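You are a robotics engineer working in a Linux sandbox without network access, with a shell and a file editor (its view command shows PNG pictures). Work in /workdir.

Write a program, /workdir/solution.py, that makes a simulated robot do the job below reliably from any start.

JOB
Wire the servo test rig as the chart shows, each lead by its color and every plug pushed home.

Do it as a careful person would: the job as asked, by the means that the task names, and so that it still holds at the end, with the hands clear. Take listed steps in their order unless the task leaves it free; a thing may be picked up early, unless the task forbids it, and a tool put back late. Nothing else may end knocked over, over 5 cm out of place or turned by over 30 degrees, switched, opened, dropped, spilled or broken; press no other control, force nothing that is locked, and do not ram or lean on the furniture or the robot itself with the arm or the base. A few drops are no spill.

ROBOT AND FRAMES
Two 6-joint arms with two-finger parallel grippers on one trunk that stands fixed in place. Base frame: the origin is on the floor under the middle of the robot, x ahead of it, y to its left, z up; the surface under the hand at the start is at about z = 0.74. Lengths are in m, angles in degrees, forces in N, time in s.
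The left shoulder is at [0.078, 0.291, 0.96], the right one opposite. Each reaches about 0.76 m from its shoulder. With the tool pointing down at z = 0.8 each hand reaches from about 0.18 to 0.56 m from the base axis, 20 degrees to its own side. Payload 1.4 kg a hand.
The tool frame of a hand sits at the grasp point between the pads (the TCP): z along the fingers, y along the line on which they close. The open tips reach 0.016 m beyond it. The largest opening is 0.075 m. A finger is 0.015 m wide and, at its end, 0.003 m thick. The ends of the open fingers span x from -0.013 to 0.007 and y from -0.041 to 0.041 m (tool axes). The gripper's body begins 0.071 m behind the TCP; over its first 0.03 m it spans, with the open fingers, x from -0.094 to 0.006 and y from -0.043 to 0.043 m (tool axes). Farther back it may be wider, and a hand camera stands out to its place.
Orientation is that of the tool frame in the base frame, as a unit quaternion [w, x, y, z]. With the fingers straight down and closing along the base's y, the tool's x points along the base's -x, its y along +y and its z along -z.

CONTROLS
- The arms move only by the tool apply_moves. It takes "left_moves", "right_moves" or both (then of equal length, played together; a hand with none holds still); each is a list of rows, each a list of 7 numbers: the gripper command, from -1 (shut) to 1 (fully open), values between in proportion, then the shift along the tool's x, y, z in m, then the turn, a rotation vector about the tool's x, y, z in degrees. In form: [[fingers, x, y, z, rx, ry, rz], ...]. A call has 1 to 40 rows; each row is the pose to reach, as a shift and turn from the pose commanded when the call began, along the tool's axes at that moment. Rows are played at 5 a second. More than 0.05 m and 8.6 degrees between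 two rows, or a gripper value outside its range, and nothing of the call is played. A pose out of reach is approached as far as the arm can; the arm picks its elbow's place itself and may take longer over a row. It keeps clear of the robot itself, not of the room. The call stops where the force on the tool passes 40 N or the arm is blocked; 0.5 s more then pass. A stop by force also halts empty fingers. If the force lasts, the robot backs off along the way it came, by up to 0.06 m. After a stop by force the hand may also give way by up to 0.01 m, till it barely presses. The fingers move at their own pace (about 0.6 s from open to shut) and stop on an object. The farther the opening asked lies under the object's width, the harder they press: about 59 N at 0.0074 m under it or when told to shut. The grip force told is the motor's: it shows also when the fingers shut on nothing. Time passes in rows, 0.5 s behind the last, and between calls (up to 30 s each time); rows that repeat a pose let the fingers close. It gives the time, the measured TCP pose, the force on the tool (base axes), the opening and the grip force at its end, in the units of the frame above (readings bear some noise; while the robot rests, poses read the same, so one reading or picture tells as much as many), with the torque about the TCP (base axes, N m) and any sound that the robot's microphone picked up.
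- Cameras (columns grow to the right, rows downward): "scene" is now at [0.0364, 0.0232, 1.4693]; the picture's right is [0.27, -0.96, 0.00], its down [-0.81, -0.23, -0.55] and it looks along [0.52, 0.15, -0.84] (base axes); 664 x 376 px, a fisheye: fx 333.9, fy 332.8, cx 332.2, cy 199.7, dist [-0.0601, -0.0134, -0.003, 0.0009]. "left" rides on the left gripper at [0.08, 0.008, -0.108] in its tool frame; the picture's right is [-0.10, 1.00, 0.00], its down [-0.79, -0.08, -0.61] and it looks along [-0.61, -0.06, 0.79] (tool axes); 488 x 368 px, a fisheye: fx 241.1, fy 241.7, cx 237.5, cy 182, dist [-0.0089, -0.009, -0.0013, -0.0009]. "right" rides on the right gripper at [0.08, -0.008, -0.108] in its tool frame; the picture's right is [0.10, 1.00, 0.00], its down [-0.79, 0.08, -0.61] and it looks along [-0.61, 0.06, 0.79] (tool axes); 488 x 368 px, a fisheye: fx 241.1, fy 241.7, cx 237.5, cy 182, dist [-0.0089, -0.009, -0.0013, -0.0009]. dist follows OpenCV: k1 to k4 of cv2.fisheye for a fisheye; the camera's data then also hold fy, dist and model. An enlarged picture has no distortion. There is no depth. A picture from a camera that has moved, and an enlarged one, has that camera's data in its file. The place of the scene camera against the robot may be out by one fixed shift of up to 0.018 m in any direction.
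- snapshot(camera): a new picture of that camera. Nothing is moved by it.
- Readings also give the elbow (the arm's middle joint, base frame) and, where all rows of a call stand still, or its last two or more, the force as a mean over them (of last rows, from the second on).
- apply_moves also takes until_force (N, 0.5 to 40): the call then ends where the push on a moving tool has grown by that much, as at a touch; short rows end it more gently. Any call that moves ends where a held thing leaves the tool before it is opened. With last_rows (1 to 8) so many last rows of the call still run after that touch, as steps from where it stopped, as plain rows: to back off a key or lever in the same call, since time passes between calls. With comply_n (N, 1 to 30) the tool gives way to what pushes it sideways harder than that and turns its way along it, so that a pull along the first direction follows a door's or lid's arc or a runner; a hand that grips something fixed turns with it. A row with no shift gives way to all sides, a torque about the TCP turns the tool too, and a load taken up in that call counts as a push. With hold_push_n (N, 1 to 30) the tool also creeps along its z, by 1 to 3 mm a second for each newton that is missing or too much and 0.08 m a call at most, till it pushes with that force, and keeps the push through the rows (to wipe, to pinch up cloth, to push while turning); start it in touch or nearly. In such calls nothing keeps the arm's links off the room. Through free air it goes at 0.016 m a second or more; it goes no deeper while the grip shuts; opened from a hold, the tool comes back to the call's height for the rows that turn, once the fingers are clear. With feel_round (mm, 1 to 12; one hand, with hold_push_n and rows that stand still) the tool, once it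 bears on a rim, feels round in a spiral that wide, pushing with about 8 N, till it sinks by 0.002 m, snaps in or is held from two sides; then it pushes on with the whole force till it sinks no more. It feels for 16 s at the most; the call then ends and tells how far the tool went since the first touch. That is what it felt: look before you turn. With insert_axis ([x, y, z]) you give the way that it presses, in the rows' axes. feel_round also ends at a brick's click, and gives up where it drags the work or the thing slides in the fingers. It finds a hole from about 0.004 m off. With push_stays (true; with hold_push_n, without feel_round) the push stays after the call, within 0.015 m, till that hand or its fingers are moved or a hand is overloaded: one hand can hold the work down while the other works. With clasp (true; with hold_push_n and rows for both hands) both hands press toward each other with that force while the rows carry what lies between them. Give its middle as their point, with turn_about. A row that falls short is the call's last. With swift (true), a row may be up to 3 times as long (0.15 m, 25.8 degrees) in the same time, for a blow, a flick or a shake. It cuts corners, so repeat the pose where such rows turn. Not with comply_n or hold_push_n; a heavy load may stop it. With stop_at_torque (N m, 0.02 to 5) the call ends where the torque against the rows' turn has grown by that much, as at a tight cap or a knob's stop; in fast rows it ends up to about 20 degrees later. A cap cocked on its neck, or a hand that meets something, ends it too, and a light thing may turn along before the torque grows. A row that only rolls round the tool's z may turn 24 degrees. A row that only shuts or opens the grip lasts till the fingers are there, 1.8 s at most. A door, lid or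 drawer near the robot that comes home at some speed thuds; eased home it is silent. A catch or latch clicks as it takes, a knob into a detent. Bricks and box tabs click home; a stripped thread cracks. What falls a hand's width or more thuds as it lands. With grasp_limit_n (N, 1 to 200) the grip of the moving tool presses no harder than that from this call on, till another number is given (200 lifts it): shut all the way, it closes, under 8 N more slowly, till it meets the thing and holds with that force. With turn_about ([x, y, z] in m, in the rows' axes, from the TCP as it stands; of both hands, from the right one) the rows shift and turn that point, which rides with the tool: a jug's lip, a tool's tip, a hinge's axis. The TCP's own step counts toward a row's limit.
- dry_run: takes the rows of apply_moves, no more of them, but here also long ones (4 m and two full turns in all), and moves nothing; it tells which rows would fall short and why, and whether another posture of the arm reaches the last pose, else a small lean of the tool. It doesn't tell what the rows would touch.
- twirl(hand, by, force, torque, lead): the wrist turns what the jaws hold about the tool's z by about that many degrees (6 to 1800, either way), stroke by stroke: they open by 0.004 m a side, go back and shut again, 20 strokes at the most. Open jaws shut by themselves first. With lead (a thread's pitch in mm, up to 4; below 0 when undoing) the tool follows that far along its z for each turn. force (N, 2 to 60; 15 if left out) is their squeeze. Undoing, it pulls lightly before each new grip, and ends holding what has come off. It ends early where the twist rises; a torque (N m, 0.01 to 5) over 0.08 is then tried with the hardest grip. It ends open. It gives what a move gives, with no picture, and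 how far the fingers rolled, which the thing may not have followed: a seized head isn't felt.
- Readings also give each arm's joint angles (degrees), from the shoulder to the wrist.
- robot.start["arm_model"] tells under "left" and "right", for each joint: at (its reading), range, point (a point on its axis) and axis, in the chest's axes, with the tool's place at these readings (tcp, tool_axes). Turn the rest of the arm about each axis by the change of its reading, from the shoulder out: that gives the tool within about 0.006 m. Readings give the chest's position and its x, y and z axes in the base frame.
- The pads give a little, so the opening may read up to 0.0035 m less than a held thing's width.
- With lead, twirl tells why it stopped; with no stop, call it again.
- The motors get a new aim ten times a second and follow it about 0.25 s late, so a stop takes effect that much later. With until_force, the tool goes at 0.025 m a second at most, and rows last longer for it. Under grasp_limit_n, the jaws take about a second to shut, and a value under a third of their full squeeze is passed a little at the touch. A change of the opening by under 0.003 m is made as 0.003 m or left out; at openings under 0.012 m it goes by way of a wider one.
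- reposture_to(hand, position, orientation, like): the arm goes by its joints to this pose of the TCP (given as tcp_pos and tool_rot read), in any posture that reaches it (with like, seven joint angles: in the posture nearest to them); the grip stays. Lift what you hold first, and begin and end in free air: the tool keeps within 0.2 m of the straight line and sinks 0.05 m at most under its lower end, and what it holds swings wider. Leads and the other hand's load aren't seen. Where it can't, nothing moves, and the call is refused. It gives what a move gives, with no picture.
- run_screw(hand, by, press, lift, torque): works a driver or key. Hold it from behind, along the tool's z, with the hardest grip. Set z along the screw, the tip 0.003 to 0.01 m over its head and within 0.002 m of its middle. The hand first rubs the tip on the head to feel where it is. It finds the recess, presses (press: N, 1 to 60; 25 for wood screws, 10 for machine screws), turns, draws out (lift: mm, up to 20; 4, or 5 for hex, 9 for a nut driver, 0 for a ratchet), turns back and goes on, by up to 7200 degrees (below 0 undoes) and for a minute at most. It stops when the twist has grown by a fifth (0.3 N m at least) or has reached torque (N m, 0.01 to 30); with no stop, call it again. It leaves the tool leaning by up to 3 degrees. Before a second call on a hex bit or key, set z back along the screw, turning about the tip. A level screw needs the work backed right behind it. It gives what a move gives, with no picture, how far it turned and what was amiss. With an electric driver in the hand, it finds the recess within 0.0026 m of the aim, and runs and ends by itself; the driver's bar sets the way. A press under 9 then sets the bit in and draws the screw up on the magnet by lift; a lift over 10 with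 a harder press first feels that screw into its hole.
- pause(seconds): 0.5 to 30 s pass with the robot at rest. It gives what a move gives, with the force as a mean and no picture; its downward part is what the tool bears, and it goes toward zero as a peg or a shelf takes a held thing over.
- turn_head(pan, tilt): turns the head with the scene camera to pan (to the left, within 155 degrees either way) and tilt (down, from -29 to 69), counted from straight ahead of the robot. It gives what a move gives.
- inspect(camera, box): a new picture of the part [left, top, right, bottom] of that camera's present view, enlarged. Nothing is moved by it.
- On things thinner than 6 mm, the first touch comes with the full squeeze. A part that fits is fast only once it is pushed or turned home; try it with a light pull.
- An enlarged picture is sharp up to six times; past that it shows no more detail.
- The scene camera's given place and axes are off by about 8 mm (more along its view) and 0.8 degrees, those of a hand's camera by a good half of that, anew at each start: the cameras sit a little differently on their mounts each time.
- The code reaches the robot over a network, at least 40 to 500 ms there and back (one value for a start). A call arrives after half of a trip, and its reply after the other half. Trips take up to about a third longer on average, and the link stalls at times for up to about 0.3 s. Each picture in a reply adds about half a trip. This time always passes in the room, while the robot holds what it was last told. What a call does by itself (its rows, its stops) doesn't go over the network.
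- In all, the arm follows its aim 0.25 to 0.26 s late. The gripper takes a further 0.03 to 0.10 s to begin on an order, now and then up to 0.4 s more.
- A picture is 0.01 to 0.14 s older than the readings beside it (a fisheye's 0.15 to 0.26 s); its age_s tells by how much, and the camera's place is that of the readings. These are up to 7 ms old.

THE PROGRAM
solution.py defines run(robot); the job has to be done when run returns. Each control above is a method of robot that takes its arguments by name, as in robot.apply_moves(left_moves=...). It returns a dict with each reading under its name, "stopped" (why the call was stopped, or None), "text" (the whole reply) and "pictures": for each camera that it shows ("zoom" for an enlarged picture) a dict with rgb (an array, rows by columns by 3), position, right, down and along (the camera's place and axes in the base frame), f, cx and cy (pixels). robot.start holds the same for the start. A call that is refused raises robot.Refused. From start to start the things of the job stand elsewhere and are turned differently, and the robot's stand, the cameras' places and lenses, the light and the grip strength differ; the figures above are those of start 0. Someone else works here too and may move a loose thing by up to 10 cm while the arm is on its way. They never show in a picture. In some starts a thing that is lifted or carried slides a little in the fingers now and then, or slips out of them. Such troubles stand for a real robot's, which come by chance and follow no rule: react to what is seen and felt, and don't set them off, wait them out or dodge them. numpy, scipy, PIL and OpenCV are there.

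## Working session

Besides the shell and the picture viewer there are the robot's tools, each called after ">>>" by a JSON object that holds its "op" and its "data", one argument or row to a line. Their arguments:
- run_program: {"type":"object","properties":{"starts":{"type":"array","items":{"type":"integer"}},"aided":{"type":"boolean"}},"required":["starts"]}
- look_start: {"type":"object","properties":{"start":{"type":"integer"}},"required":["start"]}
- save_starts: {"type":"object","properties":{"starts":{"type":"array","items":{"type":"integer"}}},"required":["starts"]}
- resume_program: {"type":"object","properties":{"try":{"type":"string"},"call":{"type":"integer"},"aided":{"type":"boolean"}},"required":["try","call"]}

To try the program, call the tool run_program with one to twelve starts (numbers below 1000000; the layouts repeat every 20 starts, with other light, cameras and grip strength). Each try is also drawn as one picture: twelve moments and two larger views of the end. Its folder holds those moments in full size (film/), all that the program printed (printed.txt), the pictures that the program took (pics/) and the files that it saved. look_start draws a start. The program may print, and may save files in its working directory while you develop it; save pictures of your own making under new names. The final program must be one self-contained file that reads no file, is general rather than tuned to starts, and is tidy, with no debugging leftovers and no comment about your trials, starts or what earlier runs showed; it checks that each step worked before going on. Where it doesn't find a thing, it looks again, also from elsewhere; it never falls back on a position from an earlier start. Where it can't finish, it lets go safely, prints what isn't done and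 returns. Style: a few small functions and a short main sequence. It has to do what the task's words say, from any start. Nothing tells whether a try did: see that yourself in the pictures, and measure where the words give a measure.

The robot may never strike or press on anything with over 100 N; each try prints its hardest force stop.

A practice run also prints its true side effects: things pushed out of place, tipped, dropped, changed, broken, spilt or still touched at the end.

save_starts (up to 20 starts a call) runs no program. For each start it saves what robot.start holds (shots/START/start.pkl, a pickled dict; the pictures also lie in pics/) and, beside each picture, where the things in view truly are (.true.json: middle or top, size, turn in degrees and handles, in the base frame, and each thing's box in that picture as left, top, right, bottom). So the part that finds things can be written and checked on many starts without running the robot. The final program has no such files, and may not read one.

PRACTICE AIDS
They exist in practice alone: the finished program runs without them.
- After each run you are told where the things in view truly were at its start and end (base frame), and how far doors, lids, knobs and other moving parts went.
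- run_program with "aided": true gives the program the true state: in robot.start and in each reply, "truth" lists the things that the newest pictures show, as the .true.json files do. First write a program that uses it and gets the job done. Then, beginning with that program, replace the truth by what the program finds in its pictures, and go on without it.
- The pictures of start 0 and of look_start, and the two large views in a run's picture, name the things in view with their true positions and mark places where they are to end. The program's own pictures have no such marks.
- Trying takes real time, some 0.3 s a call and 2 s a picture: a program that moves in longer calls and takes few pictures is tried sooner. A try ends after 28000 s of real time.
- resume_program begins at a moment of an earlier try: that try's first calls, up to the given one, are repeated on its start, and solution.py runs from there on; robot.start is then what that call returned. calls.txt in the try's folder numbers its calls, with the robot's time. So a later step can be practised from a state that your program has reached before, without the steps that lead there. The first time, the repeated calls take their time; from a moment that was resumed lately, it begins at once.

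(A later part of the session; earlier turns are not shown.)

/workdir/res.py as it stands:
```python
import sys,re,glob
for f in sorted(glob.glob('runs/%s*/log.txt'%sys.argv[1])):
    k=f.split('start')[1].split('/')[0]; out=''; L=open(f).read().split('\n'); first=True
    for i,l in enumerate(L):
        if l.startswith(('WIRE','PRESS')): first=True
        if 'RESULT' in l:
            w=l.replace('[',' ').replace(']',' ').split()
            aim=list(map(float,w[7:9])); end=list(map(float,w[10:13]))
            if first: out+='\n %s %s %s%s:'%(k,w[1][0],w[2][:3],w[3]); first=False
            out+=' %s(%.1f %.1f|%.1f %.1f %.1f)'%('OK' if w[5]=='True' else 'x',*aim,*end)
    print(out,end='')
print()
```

>>> {"op": "run_program", "data": {
  "starts": [8,9,10,11,12,13]
}}

```text
start 8: the program ran to its end; ended at 1276 s after 679 calls; force stops 0; side effects: none; picture: runs/021_start8/film.png
truly, at the start (base frame, m): red lead middle [0.274, 0.306, 0.743]; red plug middle [0.349, 0.383, 0.747], turned -60.0 degrees; red plug middle [0.373, 0.322, 0.747], turned -62.0 degrees; orange lead middle [0.379, 0.117, 0.743]; orange plug middle [0.463, 0.186, 0.747], turned -79.0 degrees; orange plug middle [0.476, 0.119, 0.747], turned -79.0 degrees; white lead middle [0.298, -0.258, 0.743]; white plug middle [0.364, -0.179, 0.747], turned -59.0 degrees; white plug middle [0.399, -0.237, 0.747], turned -59.0 degrees; blue lead middle [0.356, 0.431, 0.743]; blue plug middle [0.438, 0.494, 0.747], turned -67.0 degrees; blue plug middle [0.465, 0.432, 0.747], turned -67.0 degrees; green lead middle [0.263, -0.041, 0.743]; green plug middle [0.364, -0.009, 0.747], turned -91.0 degrees; green plug middle [0.363, -0.077, 0.747], turned -91.0 degrees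; yellow lead middle [0.285, 0.202, 0.743]
truly, at the end (base frame, m): red lead middle [0.408, 0.457, 0.758]; red plug middle [0.505, 0.49, 0.776], turned -90.0 degrees; red plug middle [0.504, 0.419, 0.775], turned -90.0 degrees; orange lead middle [0.417, 0.279, 0.758]; orange plug middle [0.504, 0.371, 0.775], turned -89.0 degrees; orange plug middle [0.505, 0.205, 0.776], turned -90.0 degrees; white lead middle [0.412, 0.224, 0.758]; white plug middle [0.504, 0.29, 0.776], turned -90.0 degrees; white plug middle [0.504, 0.155, 0.776], turned -90.0 degrees; blue lead middle [0.408, 0.069, 0.758]; blue plug middle [0.506, 0.105, 0.776], turned -90.0 degrees; blue plug middle [0.506, 0.034, 0.776], turned -90.0 degrees; green lead middle [0.409, -0.045, 0.759]; green plug middle [0.506, -0.014, 0.776], turned -90.0 degrees; green plug middle [0.507, -0.076, 0.776], turned -90.0 degrees; yellow lead middle [0.416, -0.163, 0.759]
wired: [0, 1, 2, 3, 4, 5, 6, 7, 8, 9, 10, 11]

start 9: the program ran to its end; ended at 1374 s after 690 calls; force stops 0; side effects: none; picture: runs/021_start9/film.png
truly, at the start (base frame, m): red lead middle [0.319, 0.335, 0.743]; red plug middle [0.404, 0.396, 0.747], turned -73.0 degrees; red plug middle [0.424, 0.331, 0.747], turned -73.0 degrees; orange lead middle [0.359, 0.098, 0.743]; orange plug middle [0.46, 0.121, 0.747], turned -96.0 degrees; orange plug middle [0.454, 0.054, 0.747], turned -96.0 degrees; white lead middle [0.317, -0.148, 0.743]; white plug middle [0.421, -0.144, 0.747], turned -107.0 degrees; white plug middle [0.401, -0.209, 0.747], turned -107.0 degrees; blue lead middle [0.249, 0.46, 0.743]; blue plug middle [0.344, 0.507, 0.747], turned -83.0 degrees; blue plug middle [0.353,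 0.44, 0.747], turned -82.0 degrees; green lead middle [0.28, -0.063, 0.743]; green plug middle [0.366, -0.001, 0.747], turned -73.0 degrees; green plug middle [0.386, -0.066, 0.747], turned -73.0 degrees; yellow lead middle [0.303, 0.197, 0.743]
truly, at the end (base frame, m): red lead middle [0.408, 0.456, 0.759]; red plug middle [0.505, 0.49, 0.776], turned -90.0 degrees; red plug middle [0.505, 0.419, 0.776], turned -90.0 degrees; orange lead middle [0.416, 0.29, 0.757]; orange plug middle [0.505, 0.371, 0.775], turned -89.0 degrees; orange plug middle [0.505, 0.205, 0.776], turned -90.0 degrees; white lead middle [0.426, 0.21, 0.76]; white plug middle [0.505, 0.155, 0.776], turned -90.0 degrees; white plug middle [0.505, 0.29, 0.776], turned -90.0 degrees; blue lead middle [0.408, 0.064, 0.759]; blue plug middle [0.506, 0.105, 0.776], turned -89.0 degrees; blue plug middle [0.506, 0.034, 0.776], turned -90.0 degrees; green lead middle [0.409, -0.046, 0.759]; green plug middle [0.506, -0.014, 0.776], turned -90.0 degrees; green plug middle [0.506, -0.076, 0.776], turned -90.0 degrees; yellow lead middle [0.408, -0.158, 0.762]
wired: [0, 1, 2, 3, 4, 5, 6, 7, 8, 9, 10, 11]

start 10: the program ran to its end; ended at 1873 s after 941 calls; force stops 3, the hardest at 40 N; side effects: none; picture: runs/021_start10/film.png
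truly, at the start (base frame, m): red lead middle [0.299, 0.294, 0.743]; red plug middle [0.401, 0.313, 0.747], turned -98.0 degrees; red plug middle [0.391, 0.246, 0.747], turned -98.0 degrees; orange lead middle [0.352, -0.017, 0.743]; orange plug middle [0.44, 0.039, 0.747], turned -76.0 degrees; orange plug middle [0.456, -0.027, 0.747], turned -76.0 degrees; white lead middle [0.27, -0.221, 0.743]; white plug middle [0.368, -0.256, 0.747], turned -129.0 degrees; white plug middle [0.325, -0.309, 0.747], turned -129.0 degrees; blue lead middle [0.37, 0.371, 0.743]; blue plug middle [0.465, 0.42, 0.747], turned -82.0 degrees; blue plug middle [0.475, 0.353, 0.747], turned -82.0 degrees; green lead middle [0.346, -0.113, 0.743]; green plug middle [0.451, -0.118, 0.747], turned -111.0 degrees; green plug middle [0.427, -0.181, 0.747], turned -111.0 degrees; yellow lead middle [0.341, 0.159, 0.743]
truly, at the end (base frame, m): red lead middle [0.441, 0.363, 0.763]; red plug middle [0.505, 0.39, 0.776], turned -90.0 degrees; red plug middle [0.508, 0.426, 0.758], turned -17.0 degrees; orange lead middle [0.416, 0.19, 0.76]; orange plug middle [0.505, 0.271, 0.776], turned -90.0 degrees; orange plug middle [0.504, 0.104, 0.776], turned 97.0 degrees; white lead middle [0.412, 0.123, 0.758]; white plug middle [0.504, 0.19, 0.776], turned -90.0 degrees; white plug middle [0.504, 0.055, 0.776], turned -90.0 degrees; blue lead middle [0.408, -0.035, 0.758]; blue plug middle [0.506, 0.005, 0.776], turned -89.0 degrees; blue plug middle [0.506, -0.066, 0.776], turned -89.0 degrees; green lead middle [0.406, -0.144, 0.756]; green plug middle [0.5, -0.113, 0.775], turned -91.0 degrees; green plug middle [0.506, -0.176, 0.775], turned -90.0 degrees; yellow lead middle [0.47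, -0.257, 0.748]
wired: [0, 1, 2, 3, 4, 5, 6, 7, 9, 11]

start 11: the program ran to its end; ended at 1318 s after 684 calls; force stops 0; side effects: none; picture: runs/021_start11/film.png
truly, at the start (base frame, m): red lead middle [0.365, 0.407, 0.743]; red plug middle [0.469, 0.411, 0.747], turned -107.0 degrees; red plug middle [0.449, 0.346, 0.747], turned -107.0 degrees; orange lead middle [0.283, 0.153, 0.743]; orange plug middle [0.372, 0.207, 0.747], turned -78.0 degrees; orange plug middle [0.387, 0.141, 0.747], turned -78.0 degrees; white lead middle [0.229, -0.132, 0.743]; white plug middle [0.312, -0.071, 0.747], turned -72.0 degrees; white plug middle [0.332, -0.135, 0.747], turned -72.0 degrees; blue lead middle [0.314, 0.546, 0.743]; blue plug middle [0.41, 0.592, 0.747], turned -83.0 degrees; blue plug middle [0.418, 0.525, 0.747], turned -83.0 degrees; green lead middle [0.315, -0.026, 0.743]; green plug middle [0.391, 0.042, 0.747], turned -61.0 degrees; green plug middle [0.424, -0.018, 0.747], turned -61.0 degrees; yellow lead middle [0.364, 0.275, 0.743]
truly, at the end (base frame, m): red lead middle [0.408, 0.504, 0.759]; red plug middle [0.505, 0.54, 0.776], turned -89.0 degrees; red plug middle [0.505, 0.469, 0.776], turned -90.0 degrees; orange lead middle [0.415, 0.339, 0.758]; orange plug middle [0.505, 0.421, 0.776], turned -90.0 degrees; orange plug middle [0.505, 0.255, 0.776], turned -90.0 degrees; white lead middle [0.412, 0.274, 0.758]; white plug middle [0.504, 0.34, 0.776], turned -90.0 degrees; white plug middle [0.504, 0.205, 0.776], turned -90.0 degrees; blue lead middle [0.417, 0.114, 0.758]; blue plug middle [0.506, 0.084, 0.776], turned -90.0 degrees; blue plug middle [0.506, 0.155, 0.776], turned -90.0 degrees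; green lead middle [0.409, 0.01, 0.759]; green plug middle [0.506, 0.036, 0.776], turned -91.0 degrees; green plug middle [0.506, -0.026, 0.776], turned -90.0 degrees; yellow lead middle [0.228, -0.129, 0.686]
wired: [0, 1, 2, 3, 4, 5, 6, 7, 8, 9]

start 12: the program ran to its end; ended at 1381 s after 615 calls; force stops 1, the hardest at 40 N; side effects: none; picture: runs/021_start12/film.png
truly, at the start (base frame, m): red lead middle [0.302, 0.372, 0.743]; red plug middle [0.404, 0.35, 0.747], turned -121.0 degrees; red plug middle [0.369, 0.292, 0.747], turned -121.0 degrees; orange lead middle [0.293, 0.042, 0.743]; orange plug middle [0.375, 0.106, 0.747], turned -71.0 degrees; orange plug middle [0.397, 0.042, 0.747], turned -71.0 degrees; white lead middle [0.287, -0.12, 0.745]; white plug middle [0.397, -0.154, 0.747], turned -124.0 degrees; white plug middle [0.328, -0.21, 0.747], turned -128.0 degrees; blue lead middle [0.3, 0.484, 0.743]; blue plug middle [0.406, 0.492, 0.747], turned -105.0 degrees; blue plug middle [0.389, 0.426, 0.747], turned -105.0 degrees; green lead middle [0.29, -0.091, 0.744]; green plug middle [0.368, -0.019, 0.747], turned -61.0 degrees; green plug middle [0.386, -0.067, 0.747], turned -56.0 degrees; yellow lead middle [0.243, 0.176, 0.743]
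truly, at the end (base frame, m): red lead middle [0.358, 0.459, 0.759]; red plug middle [0.455, 0.49, 0.776], turned -90.0 degrees; red plug middle [0.455, 0.419, 0.776], turned -90.0 degrees; orange lead middle [0.366, 0.288, 0.757]; orange plug middle [0.455, 0.371, 0.776], turned -89.0 degrees; orange plug middle [0.455, 0.205, 0.776], turned -90.0 degrees; white lead middle [0.371, 0.163, 0.752]; white plug middle [0.453, 0.287, 0.776], turned -82.0 degrees; white plug middle [0.424, 0.024, 0.747], turned -114.0 degrees; blue lead middle [0.269, 0.56, 0.743]; blue plug middle [0.364, 0.595, 0.747], turned -85.0 degrees; blue plug middle [0.374, 0.546, 0.747], turned -84.0 degrees; green lead middle [0.381, -0.009, 0.754]; green plug middle [0.456, -0.014, 0.776], turned -90.0 degrees; green plug middle [0.456, -0.075, 0.776], turned -91.0 degrees; yellow lead middle [0.32, -0.167, 0.752]
wired: [0, 4, 8, 9]

start 13: the program ran to its end; ended at 1486 s after 739 calls; force stops 0; side effects: none; picture: runs/021_start13/film.png
truly, at the start (base frame, m): red lead middle [0.248, 0.172, 0.743]; red plug middle [0.341, 0.221, 0.747], turned -81.0 degrees; red plug middle [0.351, 0.153, 0.747], turned -81.0 degrees; orange lead middle [0.377, -0.13, 0.743]; orange plug middle [0.474, -0.092, 0.747], turned -87.0 degrees; orange plug middle [0.478, -0.16, 0.747], turned -87.0 degrees; white lead middle [0.35, -0.331, 0.743]; white plug middle [0.453, -0.339, 0.747], turned -113.0 degrees; white plug middle [0.427, -0.402, 0.747], turned -113.0 degrees; blue lead middle [0.265, 0.32, 0.743]; blue plug middle [0.37, 0.334, 0.747], turned -101.0 degrees; blue plug middle [0.356, 0.268, 0.747], turned -101.0 degrees; green lead middle [0.281, -0.214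, 0.743]; green plug middle [0.359, -0.144, 0.747], turned -67.0 degrees; green plug middle [0.386, -0.206, 0.747], turned -67.0 degrees; yellow lead middle [0.36, 0.092, 0.743]
truly, at the end (base frame, m): red lead middle [0.409, 0.305, 0.769]; red plug middle [0.505, 0.269, 0.776], turned 110.0 degrees; red plug middle [0.505, 0.34, 0.776], turned -121.0 degrees; orange lead middle [0.415, 0.138, 0.759]; orange plug middle [0.505, 0.221, 0.776], turned -90.0 degrees; orange plug middle [0.505, 0.055, 0.776], turned -90.0 degrees; white lead middle [0.412, 0.071, 0.758]; white plug middle [0.504, 0.14, 0.776], turned -90.0 degrees; white plug middle [0.504, 0.005, 0.776], turned -90.0 degrees; blue lead middle [0.408, -0.081, 0.76]; blue plug middle [0.506, -0.045, 0.776], turned -90.0 degrees; blue plug middle [0.506, -0.116, 0.776], turned -90.0 degrees; green lead middle [0.439, -0.168, 0.768]; green plug middle [0.506, -0.164, 0.776], turned -89.0 degrees; green plug middle [0.506, -0.225, 0.775], turned -91.0 degrees; yellow lead middle [0.408, -0.31, 0.761]
wired: [0, 1, 2, 3, 4, 5, 6, 7, 8, 9, 10, 11]
```

```bash
cd /workdir; cp solution.py old/sol_021.py; cat > lg.sh <<'E'
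#!/bin/bash
# lg.sh run [first view]: one line per step
grep -hE "^(STEP|WIRE|TRANSFER|PRESS|SETBACK|END|   ROLL)" runs/$1/log.txt | awk '/^STEP/{printf "\nv%s ", $5; next} {sub(/\(the readings.*/,""); printf "%s; ", substr($0,1,95)}' | sed 's/  */ /g; s/\[ /[/g; s/\.\]/]/g; s/\. / /g; s/SETBACK [a-z]* /!! /; s/the [a-z]* plug //; s/bearing /b/; s/TRANSFER/T/; s/WIRE/W/; s/-> />/' | awk -v f=${2:-0} 'substr($1,2)+0>=f' | cut -c1-140; echo
E
for k in 10 11 12; do ./lg.sh 021_start$k; done; python3 res.py 021 | awk '{n++; if ($4 ~ /^OK/) ok++; else print} END{print ok,n}' | cut -c1-150
```

```text
v11 W green [-71 -165] >8 right b23; 
v25 PRESS green 8 right; !! does not snap home; 
v34 PRESS green 8 right; !! does not snap home; 
v42 W green [-71 -250] >9 right b16; !! the fingers do not get round the green plug; 
v50 W green [-71 -250] >9 right b16; 
v63 T blue [-57 373] >[-105 460] 1 left 0; 
v70 T blue [-50 315] >[-105 400] 1 left 0; 
v77 W red [-129 198] >1 left b3; 
v92 W red [-31 277] >0 left b12; 
v105 T white [-195 -358] >[-105 -460] 1 right 1; 
v112 T white [-132 -310] >[-105 -400] 1 right 0; 
v118 T yellow [-75 106] >[-125 -260] -28 left 0; 
v124 W orange [-81 -9] >2 left b-4; 
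v138 W orange [-158 21] >4 left b-24; 
v152 W blue [-103 397] >7 left b-40; !! out of reach; 
v160 W blue [-134 -115] >7 right b28; 
v176 W blue [-160 21] >6 right b35; 
v190 PRESS blue 6 left; !! the fingers do not get round the blue plug; 
v200 W blue [-29 -36] >6 left b-34; 
v214 T yellow [-109 -235] >[-125 -340] 87 right 3; 
v221 T white [-100 -399] >[-105 140] 29 right 0; 
v229 W white [-101 136] >3 left b-14; 
v242 W white [-154 -27] >5 left b-29; 
v256 W yellow [-172 -230] >11 right b1; 
v278 T yellow [-105 -217] >[-125 -280] -56 right 3; !! does not sit right in the fingers; 
v286 T yellow [-110 -222] >[-125 -280] -56 right 3; !! does not sit right in the fingers; 
v292 T yellow [-109 -222] >[-125 -280] -56 right 3; 
v301 T yellow [-126 -291] >[-165 -260] 1 right 4; 
v307 T yellow [-104 -268] >[-145 -280] -56 right 3; !! is not where it was; 
v311 T yellow [-104 -268] >[-145 -260] -56 right 3; !! is not where it was; 
v315 T yellow [-104 -268] >[-145 -260] -56 right 3; !! is not where it was; 
v319 T yellow [-104 -268] >[-145 -260] -56 right 3; !! is not where it was; 
v323 T yellow [-104 -268] >[-145 -260] -56 right 3; !! is not where it was; 
v327 T yellow [-104 -268] >[-145 -300] -56 right 3; !! is not where it was; 
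v331 T yellow [-104 -268] >[-145 -280] -56 right 3; !! is not where it was; 
v335 T yellow [-104 -268] >[-145 -260] -56 right 3; !! is not where it was; END t 1873.1; 


v11 W green [-98 -216] >9 right b31; 
v25 W green [-87 -119] >8 left b-31; 
v39 T blue [-104 328] >[-145 440] 0 left 0; 
v45 W red [-51 214] >0 left b28; 
v59 W red [-94 195] >1 left b20; 
v72 T yellow [-55 101] >[-85 400] 0 left 0; 
v78 T yellow [-114 236] >[-105 320] 0 left 0; 
v84 W orange [-148 9] >2 left b15; 
v97 W orange [-155 76] >4 left b-6; 
v110 T white [-207 -268] >[-105 140] 0 left 1; 
v116 W white [-105 142] >3 left b5; 
v130 W white [-150 -3] >5 left b-12; 
v144 W blue [-149 397] >7 left b-26; 
v157 T blue [-200 -11] >[-125 -40] 0 right 0; 
v164 W blue [-103 -29] >6 left b-18; 
v178 T yellow [-98 315] >[-125 -340] 0 left 0; 
v184 W yellow [-139 -334] >10 right b26; ROLL 0.8; !! does not sit right in the fingers; 
v191 T yellow [-319 -322] >[-125 -280] -29 right 5; !! is not where it was; 
v195 T yellow [-319 -322] >[-125 -280] -29 right 5; !! is not where it was; 
v199 W yellow [-145 -329] >10 right b26; ROLL -1.0; !! does not sit right in the fingers; 
v207 T yellow [-148 -341] >[-105 -280] 0 right 1; ROLL 1.0; !! does not sit right in the fingers; 
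v214 T yellow [-319 -322] >[-125 -280] -29 right 5; !! is not where it was; 
v218 T yellow [-150 -334] >[-105 -280] 0 right 0; ROLL -1.0; !! does not sit right in the fingers; 
v224 T yellow [-159 -344] >[-105 -340] 0 right 1; ROLL 1.0; !! does not sit right in the fingers; 
v230 T yellow [-319 -325] >[-125 -280] -29 right 5; !! is not where it was; 
v234 T yellow [-319 -325] >[-125 -280] -29 right 5; !! is not where it was; 
v238 W yellow [-162 -339] >11 right b19; !! out of reach; 
v242 T yellow [-319 -325] >[-125 -280] -29 right 5; !! is not where it was; 
v246 W yellow [-162 -339] >11 right b19; ROLL -1.0; !! does not sit right in the fingers; 
v252 W yellow [-163 -350] >10 left b-40; ROLL -1.0; !! does not sit right in the fingers; 
v258 W yellow [-173 -354] >10 left b-40; !! out of reach; END t 1318.4; 


v11 W green [-85 -215] >9 right b30; 
v25 W green [-87 -141] >8 right b36; 
v40 T blue [-66 345] >[-105 460] 0 left 0; 
v46 T blue [-81 284] >[-105 400] 0 left 0; 
v52 W red [-66 202] >0 left b25; 
v65 W red [-109 172] >1 left b16; 
v78 T yellow [-141 91] >[-85 -200] 0 left 1; 
v84 W orange [-96 -42] >2 left b10; 
v101 W orange [-133 96] >4 left b-14; 
v114 W white [-75 -298] >3 left b-2; 
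v127 W white [-74 -118] >5 left b-21; !! the fingers do not get round the white plug; 
v137 W white [-75 -119] >5 left b-21; ROLL 1.0; !! does not sit right in the fingers; 
v143 T white [-68 -122] >[-85 20] 0 left 0; ROLL 1.0; !! does not sit right in the fingers; 
v149 !! no hand can move the green plug; 
v152 !! no hand can move the green plug; 
v155 !! no hand can move the green plug; 
v158 !! no hand can move the red plug; 
v161 !! no hand can move the green plug; 
v164 T yellow [-73 -107] >[-105 -320] 0 left 0; !! out of reach; 
v167 PRESS red 1 left; !! does not snap home; 
v175 PRESS orange 2 left; !! does not snap home; 
v183 PRESS red 1 left; !! does not snap home; 
v191 PRESS orange 2 left; !! does not snap home; 
v199 W green [-35 -126] >8 left b-39; 
v212 T yellow [-86 -140] >[-105 -320] 0 left 0; 
v218 W yellow [-94 -316] >11 right b15; 
v240 !! no hand can move the yellow plug; 
v243 !! no hand can move the yellow plug; END t 1364.8; 


 10 r gre8: x(-0.1 0.7|-3.5 0.1 2.2) x(0.1 2.2|-3.4 0.1 2.2)
 10 r gre8: x(1.2 -5.7|-6.5 0.9 -5.4)
 10 r gre8: x(0.8 -4.2|-8.0 0.5 -3.9)
 10 r blu6: x(0.0 -0.2|-2.9 -0.1 1.9) x(-0.1 1.9|-2.9 -0.1 1.9)
 10 r yel11: x(0.4 0.8|-12.5 1.0 -0.8) OK(0.5 0.6|1.4 -0.3 0.5)
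 12 l red1: x(0.5 0.1|0.5 0.4 0.3)
 12 l ora2: x(-0.2 -0.2|0.6 -0.1 -0.5)
 12 l red1: x(0.8 0.4|1.9 0.4 0.7)
 12 l ora2: x(0.2 -0.5|0.9 0.3 -0.6)
 12 r yel11: x(0.2 -0.1|-11.1 0.1 0.8) x(-0.2 1.4|-5.4 -0.9 3.1) x(-0.9 3.1|-5.9 -1.1 3.3)
 8 l blu7: x(-0.5 0.9|-3.3 -0.3 1.9) x(-0.3 1.9|-3.1 -0.3 1.9)
 8 l blu6: x(0.2 -0.3|-9.3 0.1 -0.4) x(0.2 0.1|-12.1 0.5 -0.8) OK(-0.4 2.2|1.1 -0.1 4.4)
 8 r yel11: x(-0.1 1.1|-5.3 -0.2 2.0) x(-0.2 2.0|-5.2 -0.3 1.9)
 9 l blu6: x(-0.6 0.3|-1.2 -0.4 1.4) x(-0.4 1.4|-1.1 -0.3 1.4)
62 77
```

```bash
cd /workdir && wc -l src/*.py solution.py && cat build.sh lg.sh && cat src/a_base.py src/b_arm.py
```

```text
    97 src/a_base.py
   166 src/b_arm.py
   146 src/c_view.py
    98 src/d_cal.py
   178 src/e_plug.py
   119 src/f_site.py
   299 src/g_hand.py
   168 src/h_plan.py
    48 src/x_carry.py
    31 src/x_data.py
    12 src/x_dry.py
   125 src/x_exp.py
    23 src/x_fric.py
    68 src/x_push.py
    52 src/x_res.py
   103 src/x_scan.py
    66 src/x_setup.py
    44 src/z_dev.py
  1315 solution.py
  3158 total
#!/bin/bash
cd /workdir/src && cat a_base.py b_arm.py c_view.py d_cal.py e_plug.py f_site.py g_hand.py h_plan.py z_dev.py "$@" > ../solution.py
#!/bin/bash
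# lg.sh run [first view]: one line per step
grep -hE "^(STEP|WIRE|TRANSFER|PRESS|SETBACK|END|   ROLL)" runs/$1/log.txt | awk '/^STEP/{printf "\nv%s ", $5; next} {sub(/\(the readings.*/,""); printf "%s; ", substr($0,1,95)}' | sed 's/  */ /g; s/\[ /[/g; s/\.\]/]/g; s/\. / /g; s/SETBACK [a-z]* /!! /; s/the [a-z]* plug //; s/bearing /b/; s/TRANSFER/T/; s/WIRE/W/; s/-> />/' | awk -v f=${2:-0} 'substr($1,2)+0>=f' | cut -c1-140; echo
"""Wire the servo test rig: six leads, each into its two sockets as the chart shows."""
from collections import Counter, namedtuple
from contextlib import contextmanager, suppress
from functools import cache
from itertools import product, takewhile

import cv2
import numpy as np
from numpy.linalg import inv, norm
from scipy.ndimage import distance_transform_edt, gaussian_filter1d, maximum_filter
from scipy.optimize import least_squares
from scipy.spatial.transform import Rotation

# The rig's frame: origin in the middle of the row of sockets, x into the devices, y left, z up.
TABLE_Z = 0.74
SOCKET_Z = 0.776
DEVICE_TOP = 0.07
SOCKET_Y = 0.3425 - np.cumsum([0, 71, 48, 81, 85, 50, 50, 71, 48, 62, 48, 71]) / 1000
BARREL, FLAT, BLOCK = (0.0035, 0.0035), (0.00695, 0.00315), (0.00685, 0.0048)
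HOLES = [BARREL] * 3 + [FLAT, BARREL, FLAT] + [BLOCK] * 6      # half width, half height
PLATE = (0.012, 0.010)
POWER_OUT, STOP_IN, STOP_OUT, FORCE_DATA, MOTOR_POWER, MOTOR_SENSOR, MOTOR_BUS, \
    SHOULDER_IN, SHOULDER_OUT, ELBOW_IN, ELBOW_OUT, WRIST_IN = range(12)
CHART = {"red": (POWER_OUT, STOP_IN), "orange": (STOP_OUT, MOTOR_POWER),
         "white": (FORCE_DATA, MOTOR_SENSOR), "blue": (MOTOR_BUS, SHOULDER_IN),
         "green": (SHOULDER_OUT, ELBOW_IN), "yellow": (ELBOW_OUT, WRIST_IN)}
COLOUR_OF = {socket: colour for colour, sockets in CHART.items() for socket in sockets}

# A plug's frame: origin in the middle of its body, x towards its pin, z up.
BODY_LENGTH, BODY_HEIGHT, SLEEVE_LENGTH = 0.030, 0.014, 0.011
ROUNDING, SLEEVE_RADII = 0.0026, (0.0043, 0.0028)
BODY_WIDTH = dict(red=0.014, orange=0.014, white=0.017, blue=0.017, green=0.017, yellow=0.017)
PIN_LENGTH = dict(red=0.009, orange=0.009, white=0.008, blue=0.012, green=0.012, yellow=0.012)

LYING_Z = TABLE_Z + BODY_HEIGHT / 2
# A finger's sections in the tool's frame: z, x of its front, thickness.
FINGER = [(0.016, -0.0038, 0.003), (0.003, -0.0153, 0.0053), (-0.009, -0.023, 0.0075), (-0.07, -0.07, 0.036)]
FINGER_BACK = 0.007
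FULL_OPENING = 0.075


class Setback(Exception):
    """A step did not work; the plug is tried anew."""


# ---------------------------------------------------------------- poses

def pose(rot, pos):
    out = np.eye(4)
    out[:3, :3], out[:3, 3] = rot, pos
    return out


def step(x=0.0, y=0.0, z=0.0, rx=0.0, ry=0.0, rz=0.0):
    """The pose of a shift and a rotation vector."""
    return pose(cv2.Rodrigues(np.array([rx, ry, rz], float))[0], (x, y, z))


def as_step(t):
    return np.r_[t[:3, 3], Rotation.from_matrix(t[:3, :3]).as_rotvec()]


def transform(t, points):
    return np.asarray(points) @ t[:3, :3].T + t[:3, 3]


def apart(a, b):
    return norm(a[:3, 3] - b[:3, 3])


def heading(t):
    return np.arctan2(t[1, 0], t[0, 0])


def leaning(degrees):
    """The tool pointing down, leant forward."""
    return step(ry=np.pi - np.radians(degrees))


def grid(a, b):
    return np.meshgrid(a, b, indexing="ij")


def lattice(frame, reach, pitch):
    """Shifts on a grid that reaches so far along the frame's axes."""
    ranges = [np.arange(-r, r + pitch / 2, pitch) for r in reach]
    return np.stack(np.meshgrid(*ranges), -1).reshape(-1, 3) @ frame[:3, :3].T


def minimised(misses, x, scale):
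    """The values near x with the least squared misses."""
    return x + scale * least_squares(lambda v: misses(x + scale * v), 0 * x, max_nfev=20).x


def softened(misses):
    """Large misses count little."""
    return np.sign(misses) * np.sqrt(np.log1p(misses ** 2))


# ---------------------------------------------------------------- arms

class Arm:
    """One arm. Poses are true ones: the readings are corrected by the joints' learnt zero errors."""
    JOINTS, ELBOW, WRIST = [0, 1, 3, 4, 5, 6], 2, 3
    FRICTION = np.radians([0.45, 1.2, 1.0, 1.3, 0.8, 0.8])     # how far each joint trails its aim
    STIFFNESS = np.array([80, 80, 80, 10, 10, 10])            # N m / rad
    MARGINS = np.radians([[4, 4], [4, 4], [20, 6], [6, 4], [10, 10], [4, 4]])
    PARKED = np.radians([-80, 0, 95, 55, 90, 0])

    def __init__(self, robot, side):
        self.robot, self.side = robot, side
        model, chest = robot.start["arm_model"][side], np.array(robot.start["chest position"])
        self.q0 = np.radians(model["at"])[self.JOINTS]
        self.limits = np.radians(model["range"])[self.JOINTS] + self.MARGINS * (1, -1)
        self.pivots = np.array(model["point"])[self.JOINTS] + chest
        self.axes = np.array([a / norm(a) for a in np.array(model["axis"])[self.JOINTS]])
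        self.tool0 = pose(Rotation.from_matrix(np.transpose(model["tool_axes"])).as_matrix(),
                          model["tcp"] + chest)
        self.zero_error, self.extra_lead = np.zeros(6), np.zeros((2, 6))
        self.opening, self.hold, self.table, self.heard = FULL_OPENING, None, None, ""
        self.read(robot.start)
        self.q_aim = self.q
        self.mount = inv(self.tool) @ camera_pose(robot.start["pictures"][side])

    def forward(self, q):
        """The tool's pose and Jacobian at these joint angles."""
        t, pivots, axes = np.eye(4), [], []
        for pivot, axis, angle in zip(self.pivots, self.axes, q - self.q0):
            pivots.append(transform(t, pivot))
            axes.append(t[:3, :3] @ axis)
            rot = cv2.Rodrigues(axis * angle)[0]
            t = t @ pose(rot, pivot - rot @ pivot)
        t = t @ self.tool0
        return t, np.c_[np.cross(axes, t[:3, 3] - pivots), axes].T

    def inverse(self, goal, q):
        """The joint angles near q that give this pose, or None."""
        for _ in range(25):
            t, jac = self.forward(q)
            error = np.r_[goal[:3, 3] - t[:3, 3], as_step(goal @ inv(t))[3:]]
            if norm(error) < 2e-5:
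                return q
            change = np.linalg.solve(jac.T @ jac + 1e-5 * np.eye(6), jac.T @ error)
            q = q + change * min(1, 0.4 / abs(change).max())
        return None

    def bearing(self, place):
        """The direction of a place as seen from the shoulder."""
        x, y = place[:2, 3] - self.pivots[0, :2]
        return np.arctan2(y, x)

    def solve(self, goal):
        """The motor angles for a true pose, or None if it is out of reach."""
        q = self.inverse(goal, np.r_[self.bearing(goal) * self.axes[0, 2], np.radians([35, 105, 25, 90, 0])])
        if q is None:
            return None
        q = q - self.zero_error
        x, y, z = transform(self.forward(q)[0], (0, 0, -0.19))          # the wrist keeps off the trunk
        cramped = x < 0.225 and abs(y) < 0.5 and (z < 1.0 or q[self.ELBOW] > 2.5)
        return None if cramped or np.any((q < self.limits[:, 0]) | (q > self.limits[:, 1])) else q

    def reaches(self, *goals):
        return all(self.solve(goal) is not None for goal in goals)

    def joints_for(self, goal):
        q = self.solve(goal)
        if q is None:
            raise Setback("out of reach")
        return q

    def read(self, reply):
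        w, *xyz = reply[self.side + "_tool_rot"]
        measured = pose(Rotation.from_quat([*xyz, w]).as_matrix(), reply[self.side + "_tcp_pos"])
        coarse = np.radians(reply[self.side + "_joint angles"])[self.JOINTS]
        fine = self.inverse(measured, coarse)
        self.q = coarse if fine is None else fine
        self.width = reply[self.side + "_grip_width"]
        self.heard += "".join(line for line in reply["text"].splitlines() if line.startswith("heard"))
        self.reply = reply  # DEV

    @property
    def tool(self):
        return self.forward(self.q + self.zero_error)[0]

    def between(self, a, b):
        """Motor angles from a on to b, no farther apart than two rows may be."""
        change = as_step(inv(self.forward(a)[0]) @ self.forward(b)[0])
        if norm(change[:3]) < 0.045 and norm(change[3:]) < 0.125 and abs(b - a).max() < 0.2:
            return [b]
        return self.between(a, (a + b) / 2) + self.between((a + b) / 2, b)

    def play(self, path):
        """Send motor angles as rows."""
        fingers = 2 * self.opening / FULL_OPENING - 1
        path = [q for a, b in zip([self.q_aim, *path], path) for q in self.between(a, b)]
        while path:
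            back = inv(self.forward(self.q_aim)[0])
            steps = takewhile(lambda s: norm(s[3:]) < 1.8, (as_step(back @ self.forward(q)[0]) for q in path[:40]))
            rows = [[fingers, *s[:3].tolist(), *np.degrees(s[3:]).tolist()] for s in steps]
            reply = self.robot.apply_moves(**{self.side + "_moves": rows})
            self.read(reply)
            self.q_aim, path = self.q if reply["stopped"] else path[len(rows) - 1], path[len(rows):]
            dev_move(self)  # DEV
            if reply["stopped"]:
                raise Setback(reply["stopped"])
            if "out of reach" in reply["text"]:
                self.posture(self.q)
                raise Setback("out of reach")

    def move(self, *goals, stride=0.035):
        """Go through these poses, in straight lines where the arm can."""
        path, last = [], self.forward(self.q_aim + self.zero_error)[0]
        for goal in goals:
            shift, turn = goal[:3, 3] - last[:3, 3], as_step(inv(last) @ goal)[3:]
            count = int(max(norm(shift) / stride, norm(turn) / 0.11)) + 1
            path += [self.solve(step(*shift * share) @ last @ step(0, 0, 0, *turn * share))
                     for share in np.arange(1, count + 1) / count]
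            last = goal
        path = [self.q] + [q for q in path[:-1] if q is not None] + [self.joints_for(last)]
        self.play(path[1:] + [path[-1] + 0.7 * self.FRICTION * np.tanh((path[-1] - path[-2]) / 0.005)])

    def approach(self, want, back):
        """Come to these motor angles from want + back, each joint one way and led by its friction."""
        way, leads = np.where(back > 0, -1, 1), (np.int32(back > 0), np.arange(6))
        start = want - way * (np.maximum(abs(back), self.FRICTION) + self.FRICTION)
        end = want + way * self.FRICTION + self.extra_lead[leads]
        self.play([(self.q_aim + start) / 2, start, start,
                   *(start + (end - start) * share for share in (0.35, 0.6, 0.75, 0.87, 0.95, 1))])
        dev_approach(self, want, way, back)  # DEV
        self.extra_lead[leads] += 0.4 * np.clip(want - self.q, -0.015, 0.015)
        self.extra_lead = np.clip(self.extra_lead, -0.025, 0.025)

    def posture(self, q):
        """Go to these motor angles, whatever the arm was last told."""
        goal = self.forward(q)[0]
        try:
            self.read(self.robot.reposture_to(
                hand=self.side, position=goal[:3, 3].tolist(),
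                orientation=np.roll(Rotation.from_matrix(goal[:3, :3]).as_quat(), 1).tolist(),
                like=np.insert(np.degrees(q), 2, 0).tolist()))
        except self.robot.Refused as refusal:
            raise Setback(str(refusal))
        self.q_aim = q
        dev_move(self)  # DEV

    def park(self):
        """Swing out of the scene camera's way."""
        try:
            self.posture(self.PARKED)
        except Setback:
            self.play([np.r_[self.q[0], self.PARKED[1:]], self.PARKED])

    def grip(self, opening):
        """Let the joints go slack where they stand, and set the fingers."""
        self.opening = opening
        self.play([self.q] * 3)

    def look(self, point, half_angle):
        camera = self.tool @ self.mount
        view = View(zoom(self.robot, self.side, camera, point, half_angle), camera, self.table)
        view.q, view.tool, view.width = self.q, self.tool, self.width
        dev_view(self, view)  # DEV
        return view
```

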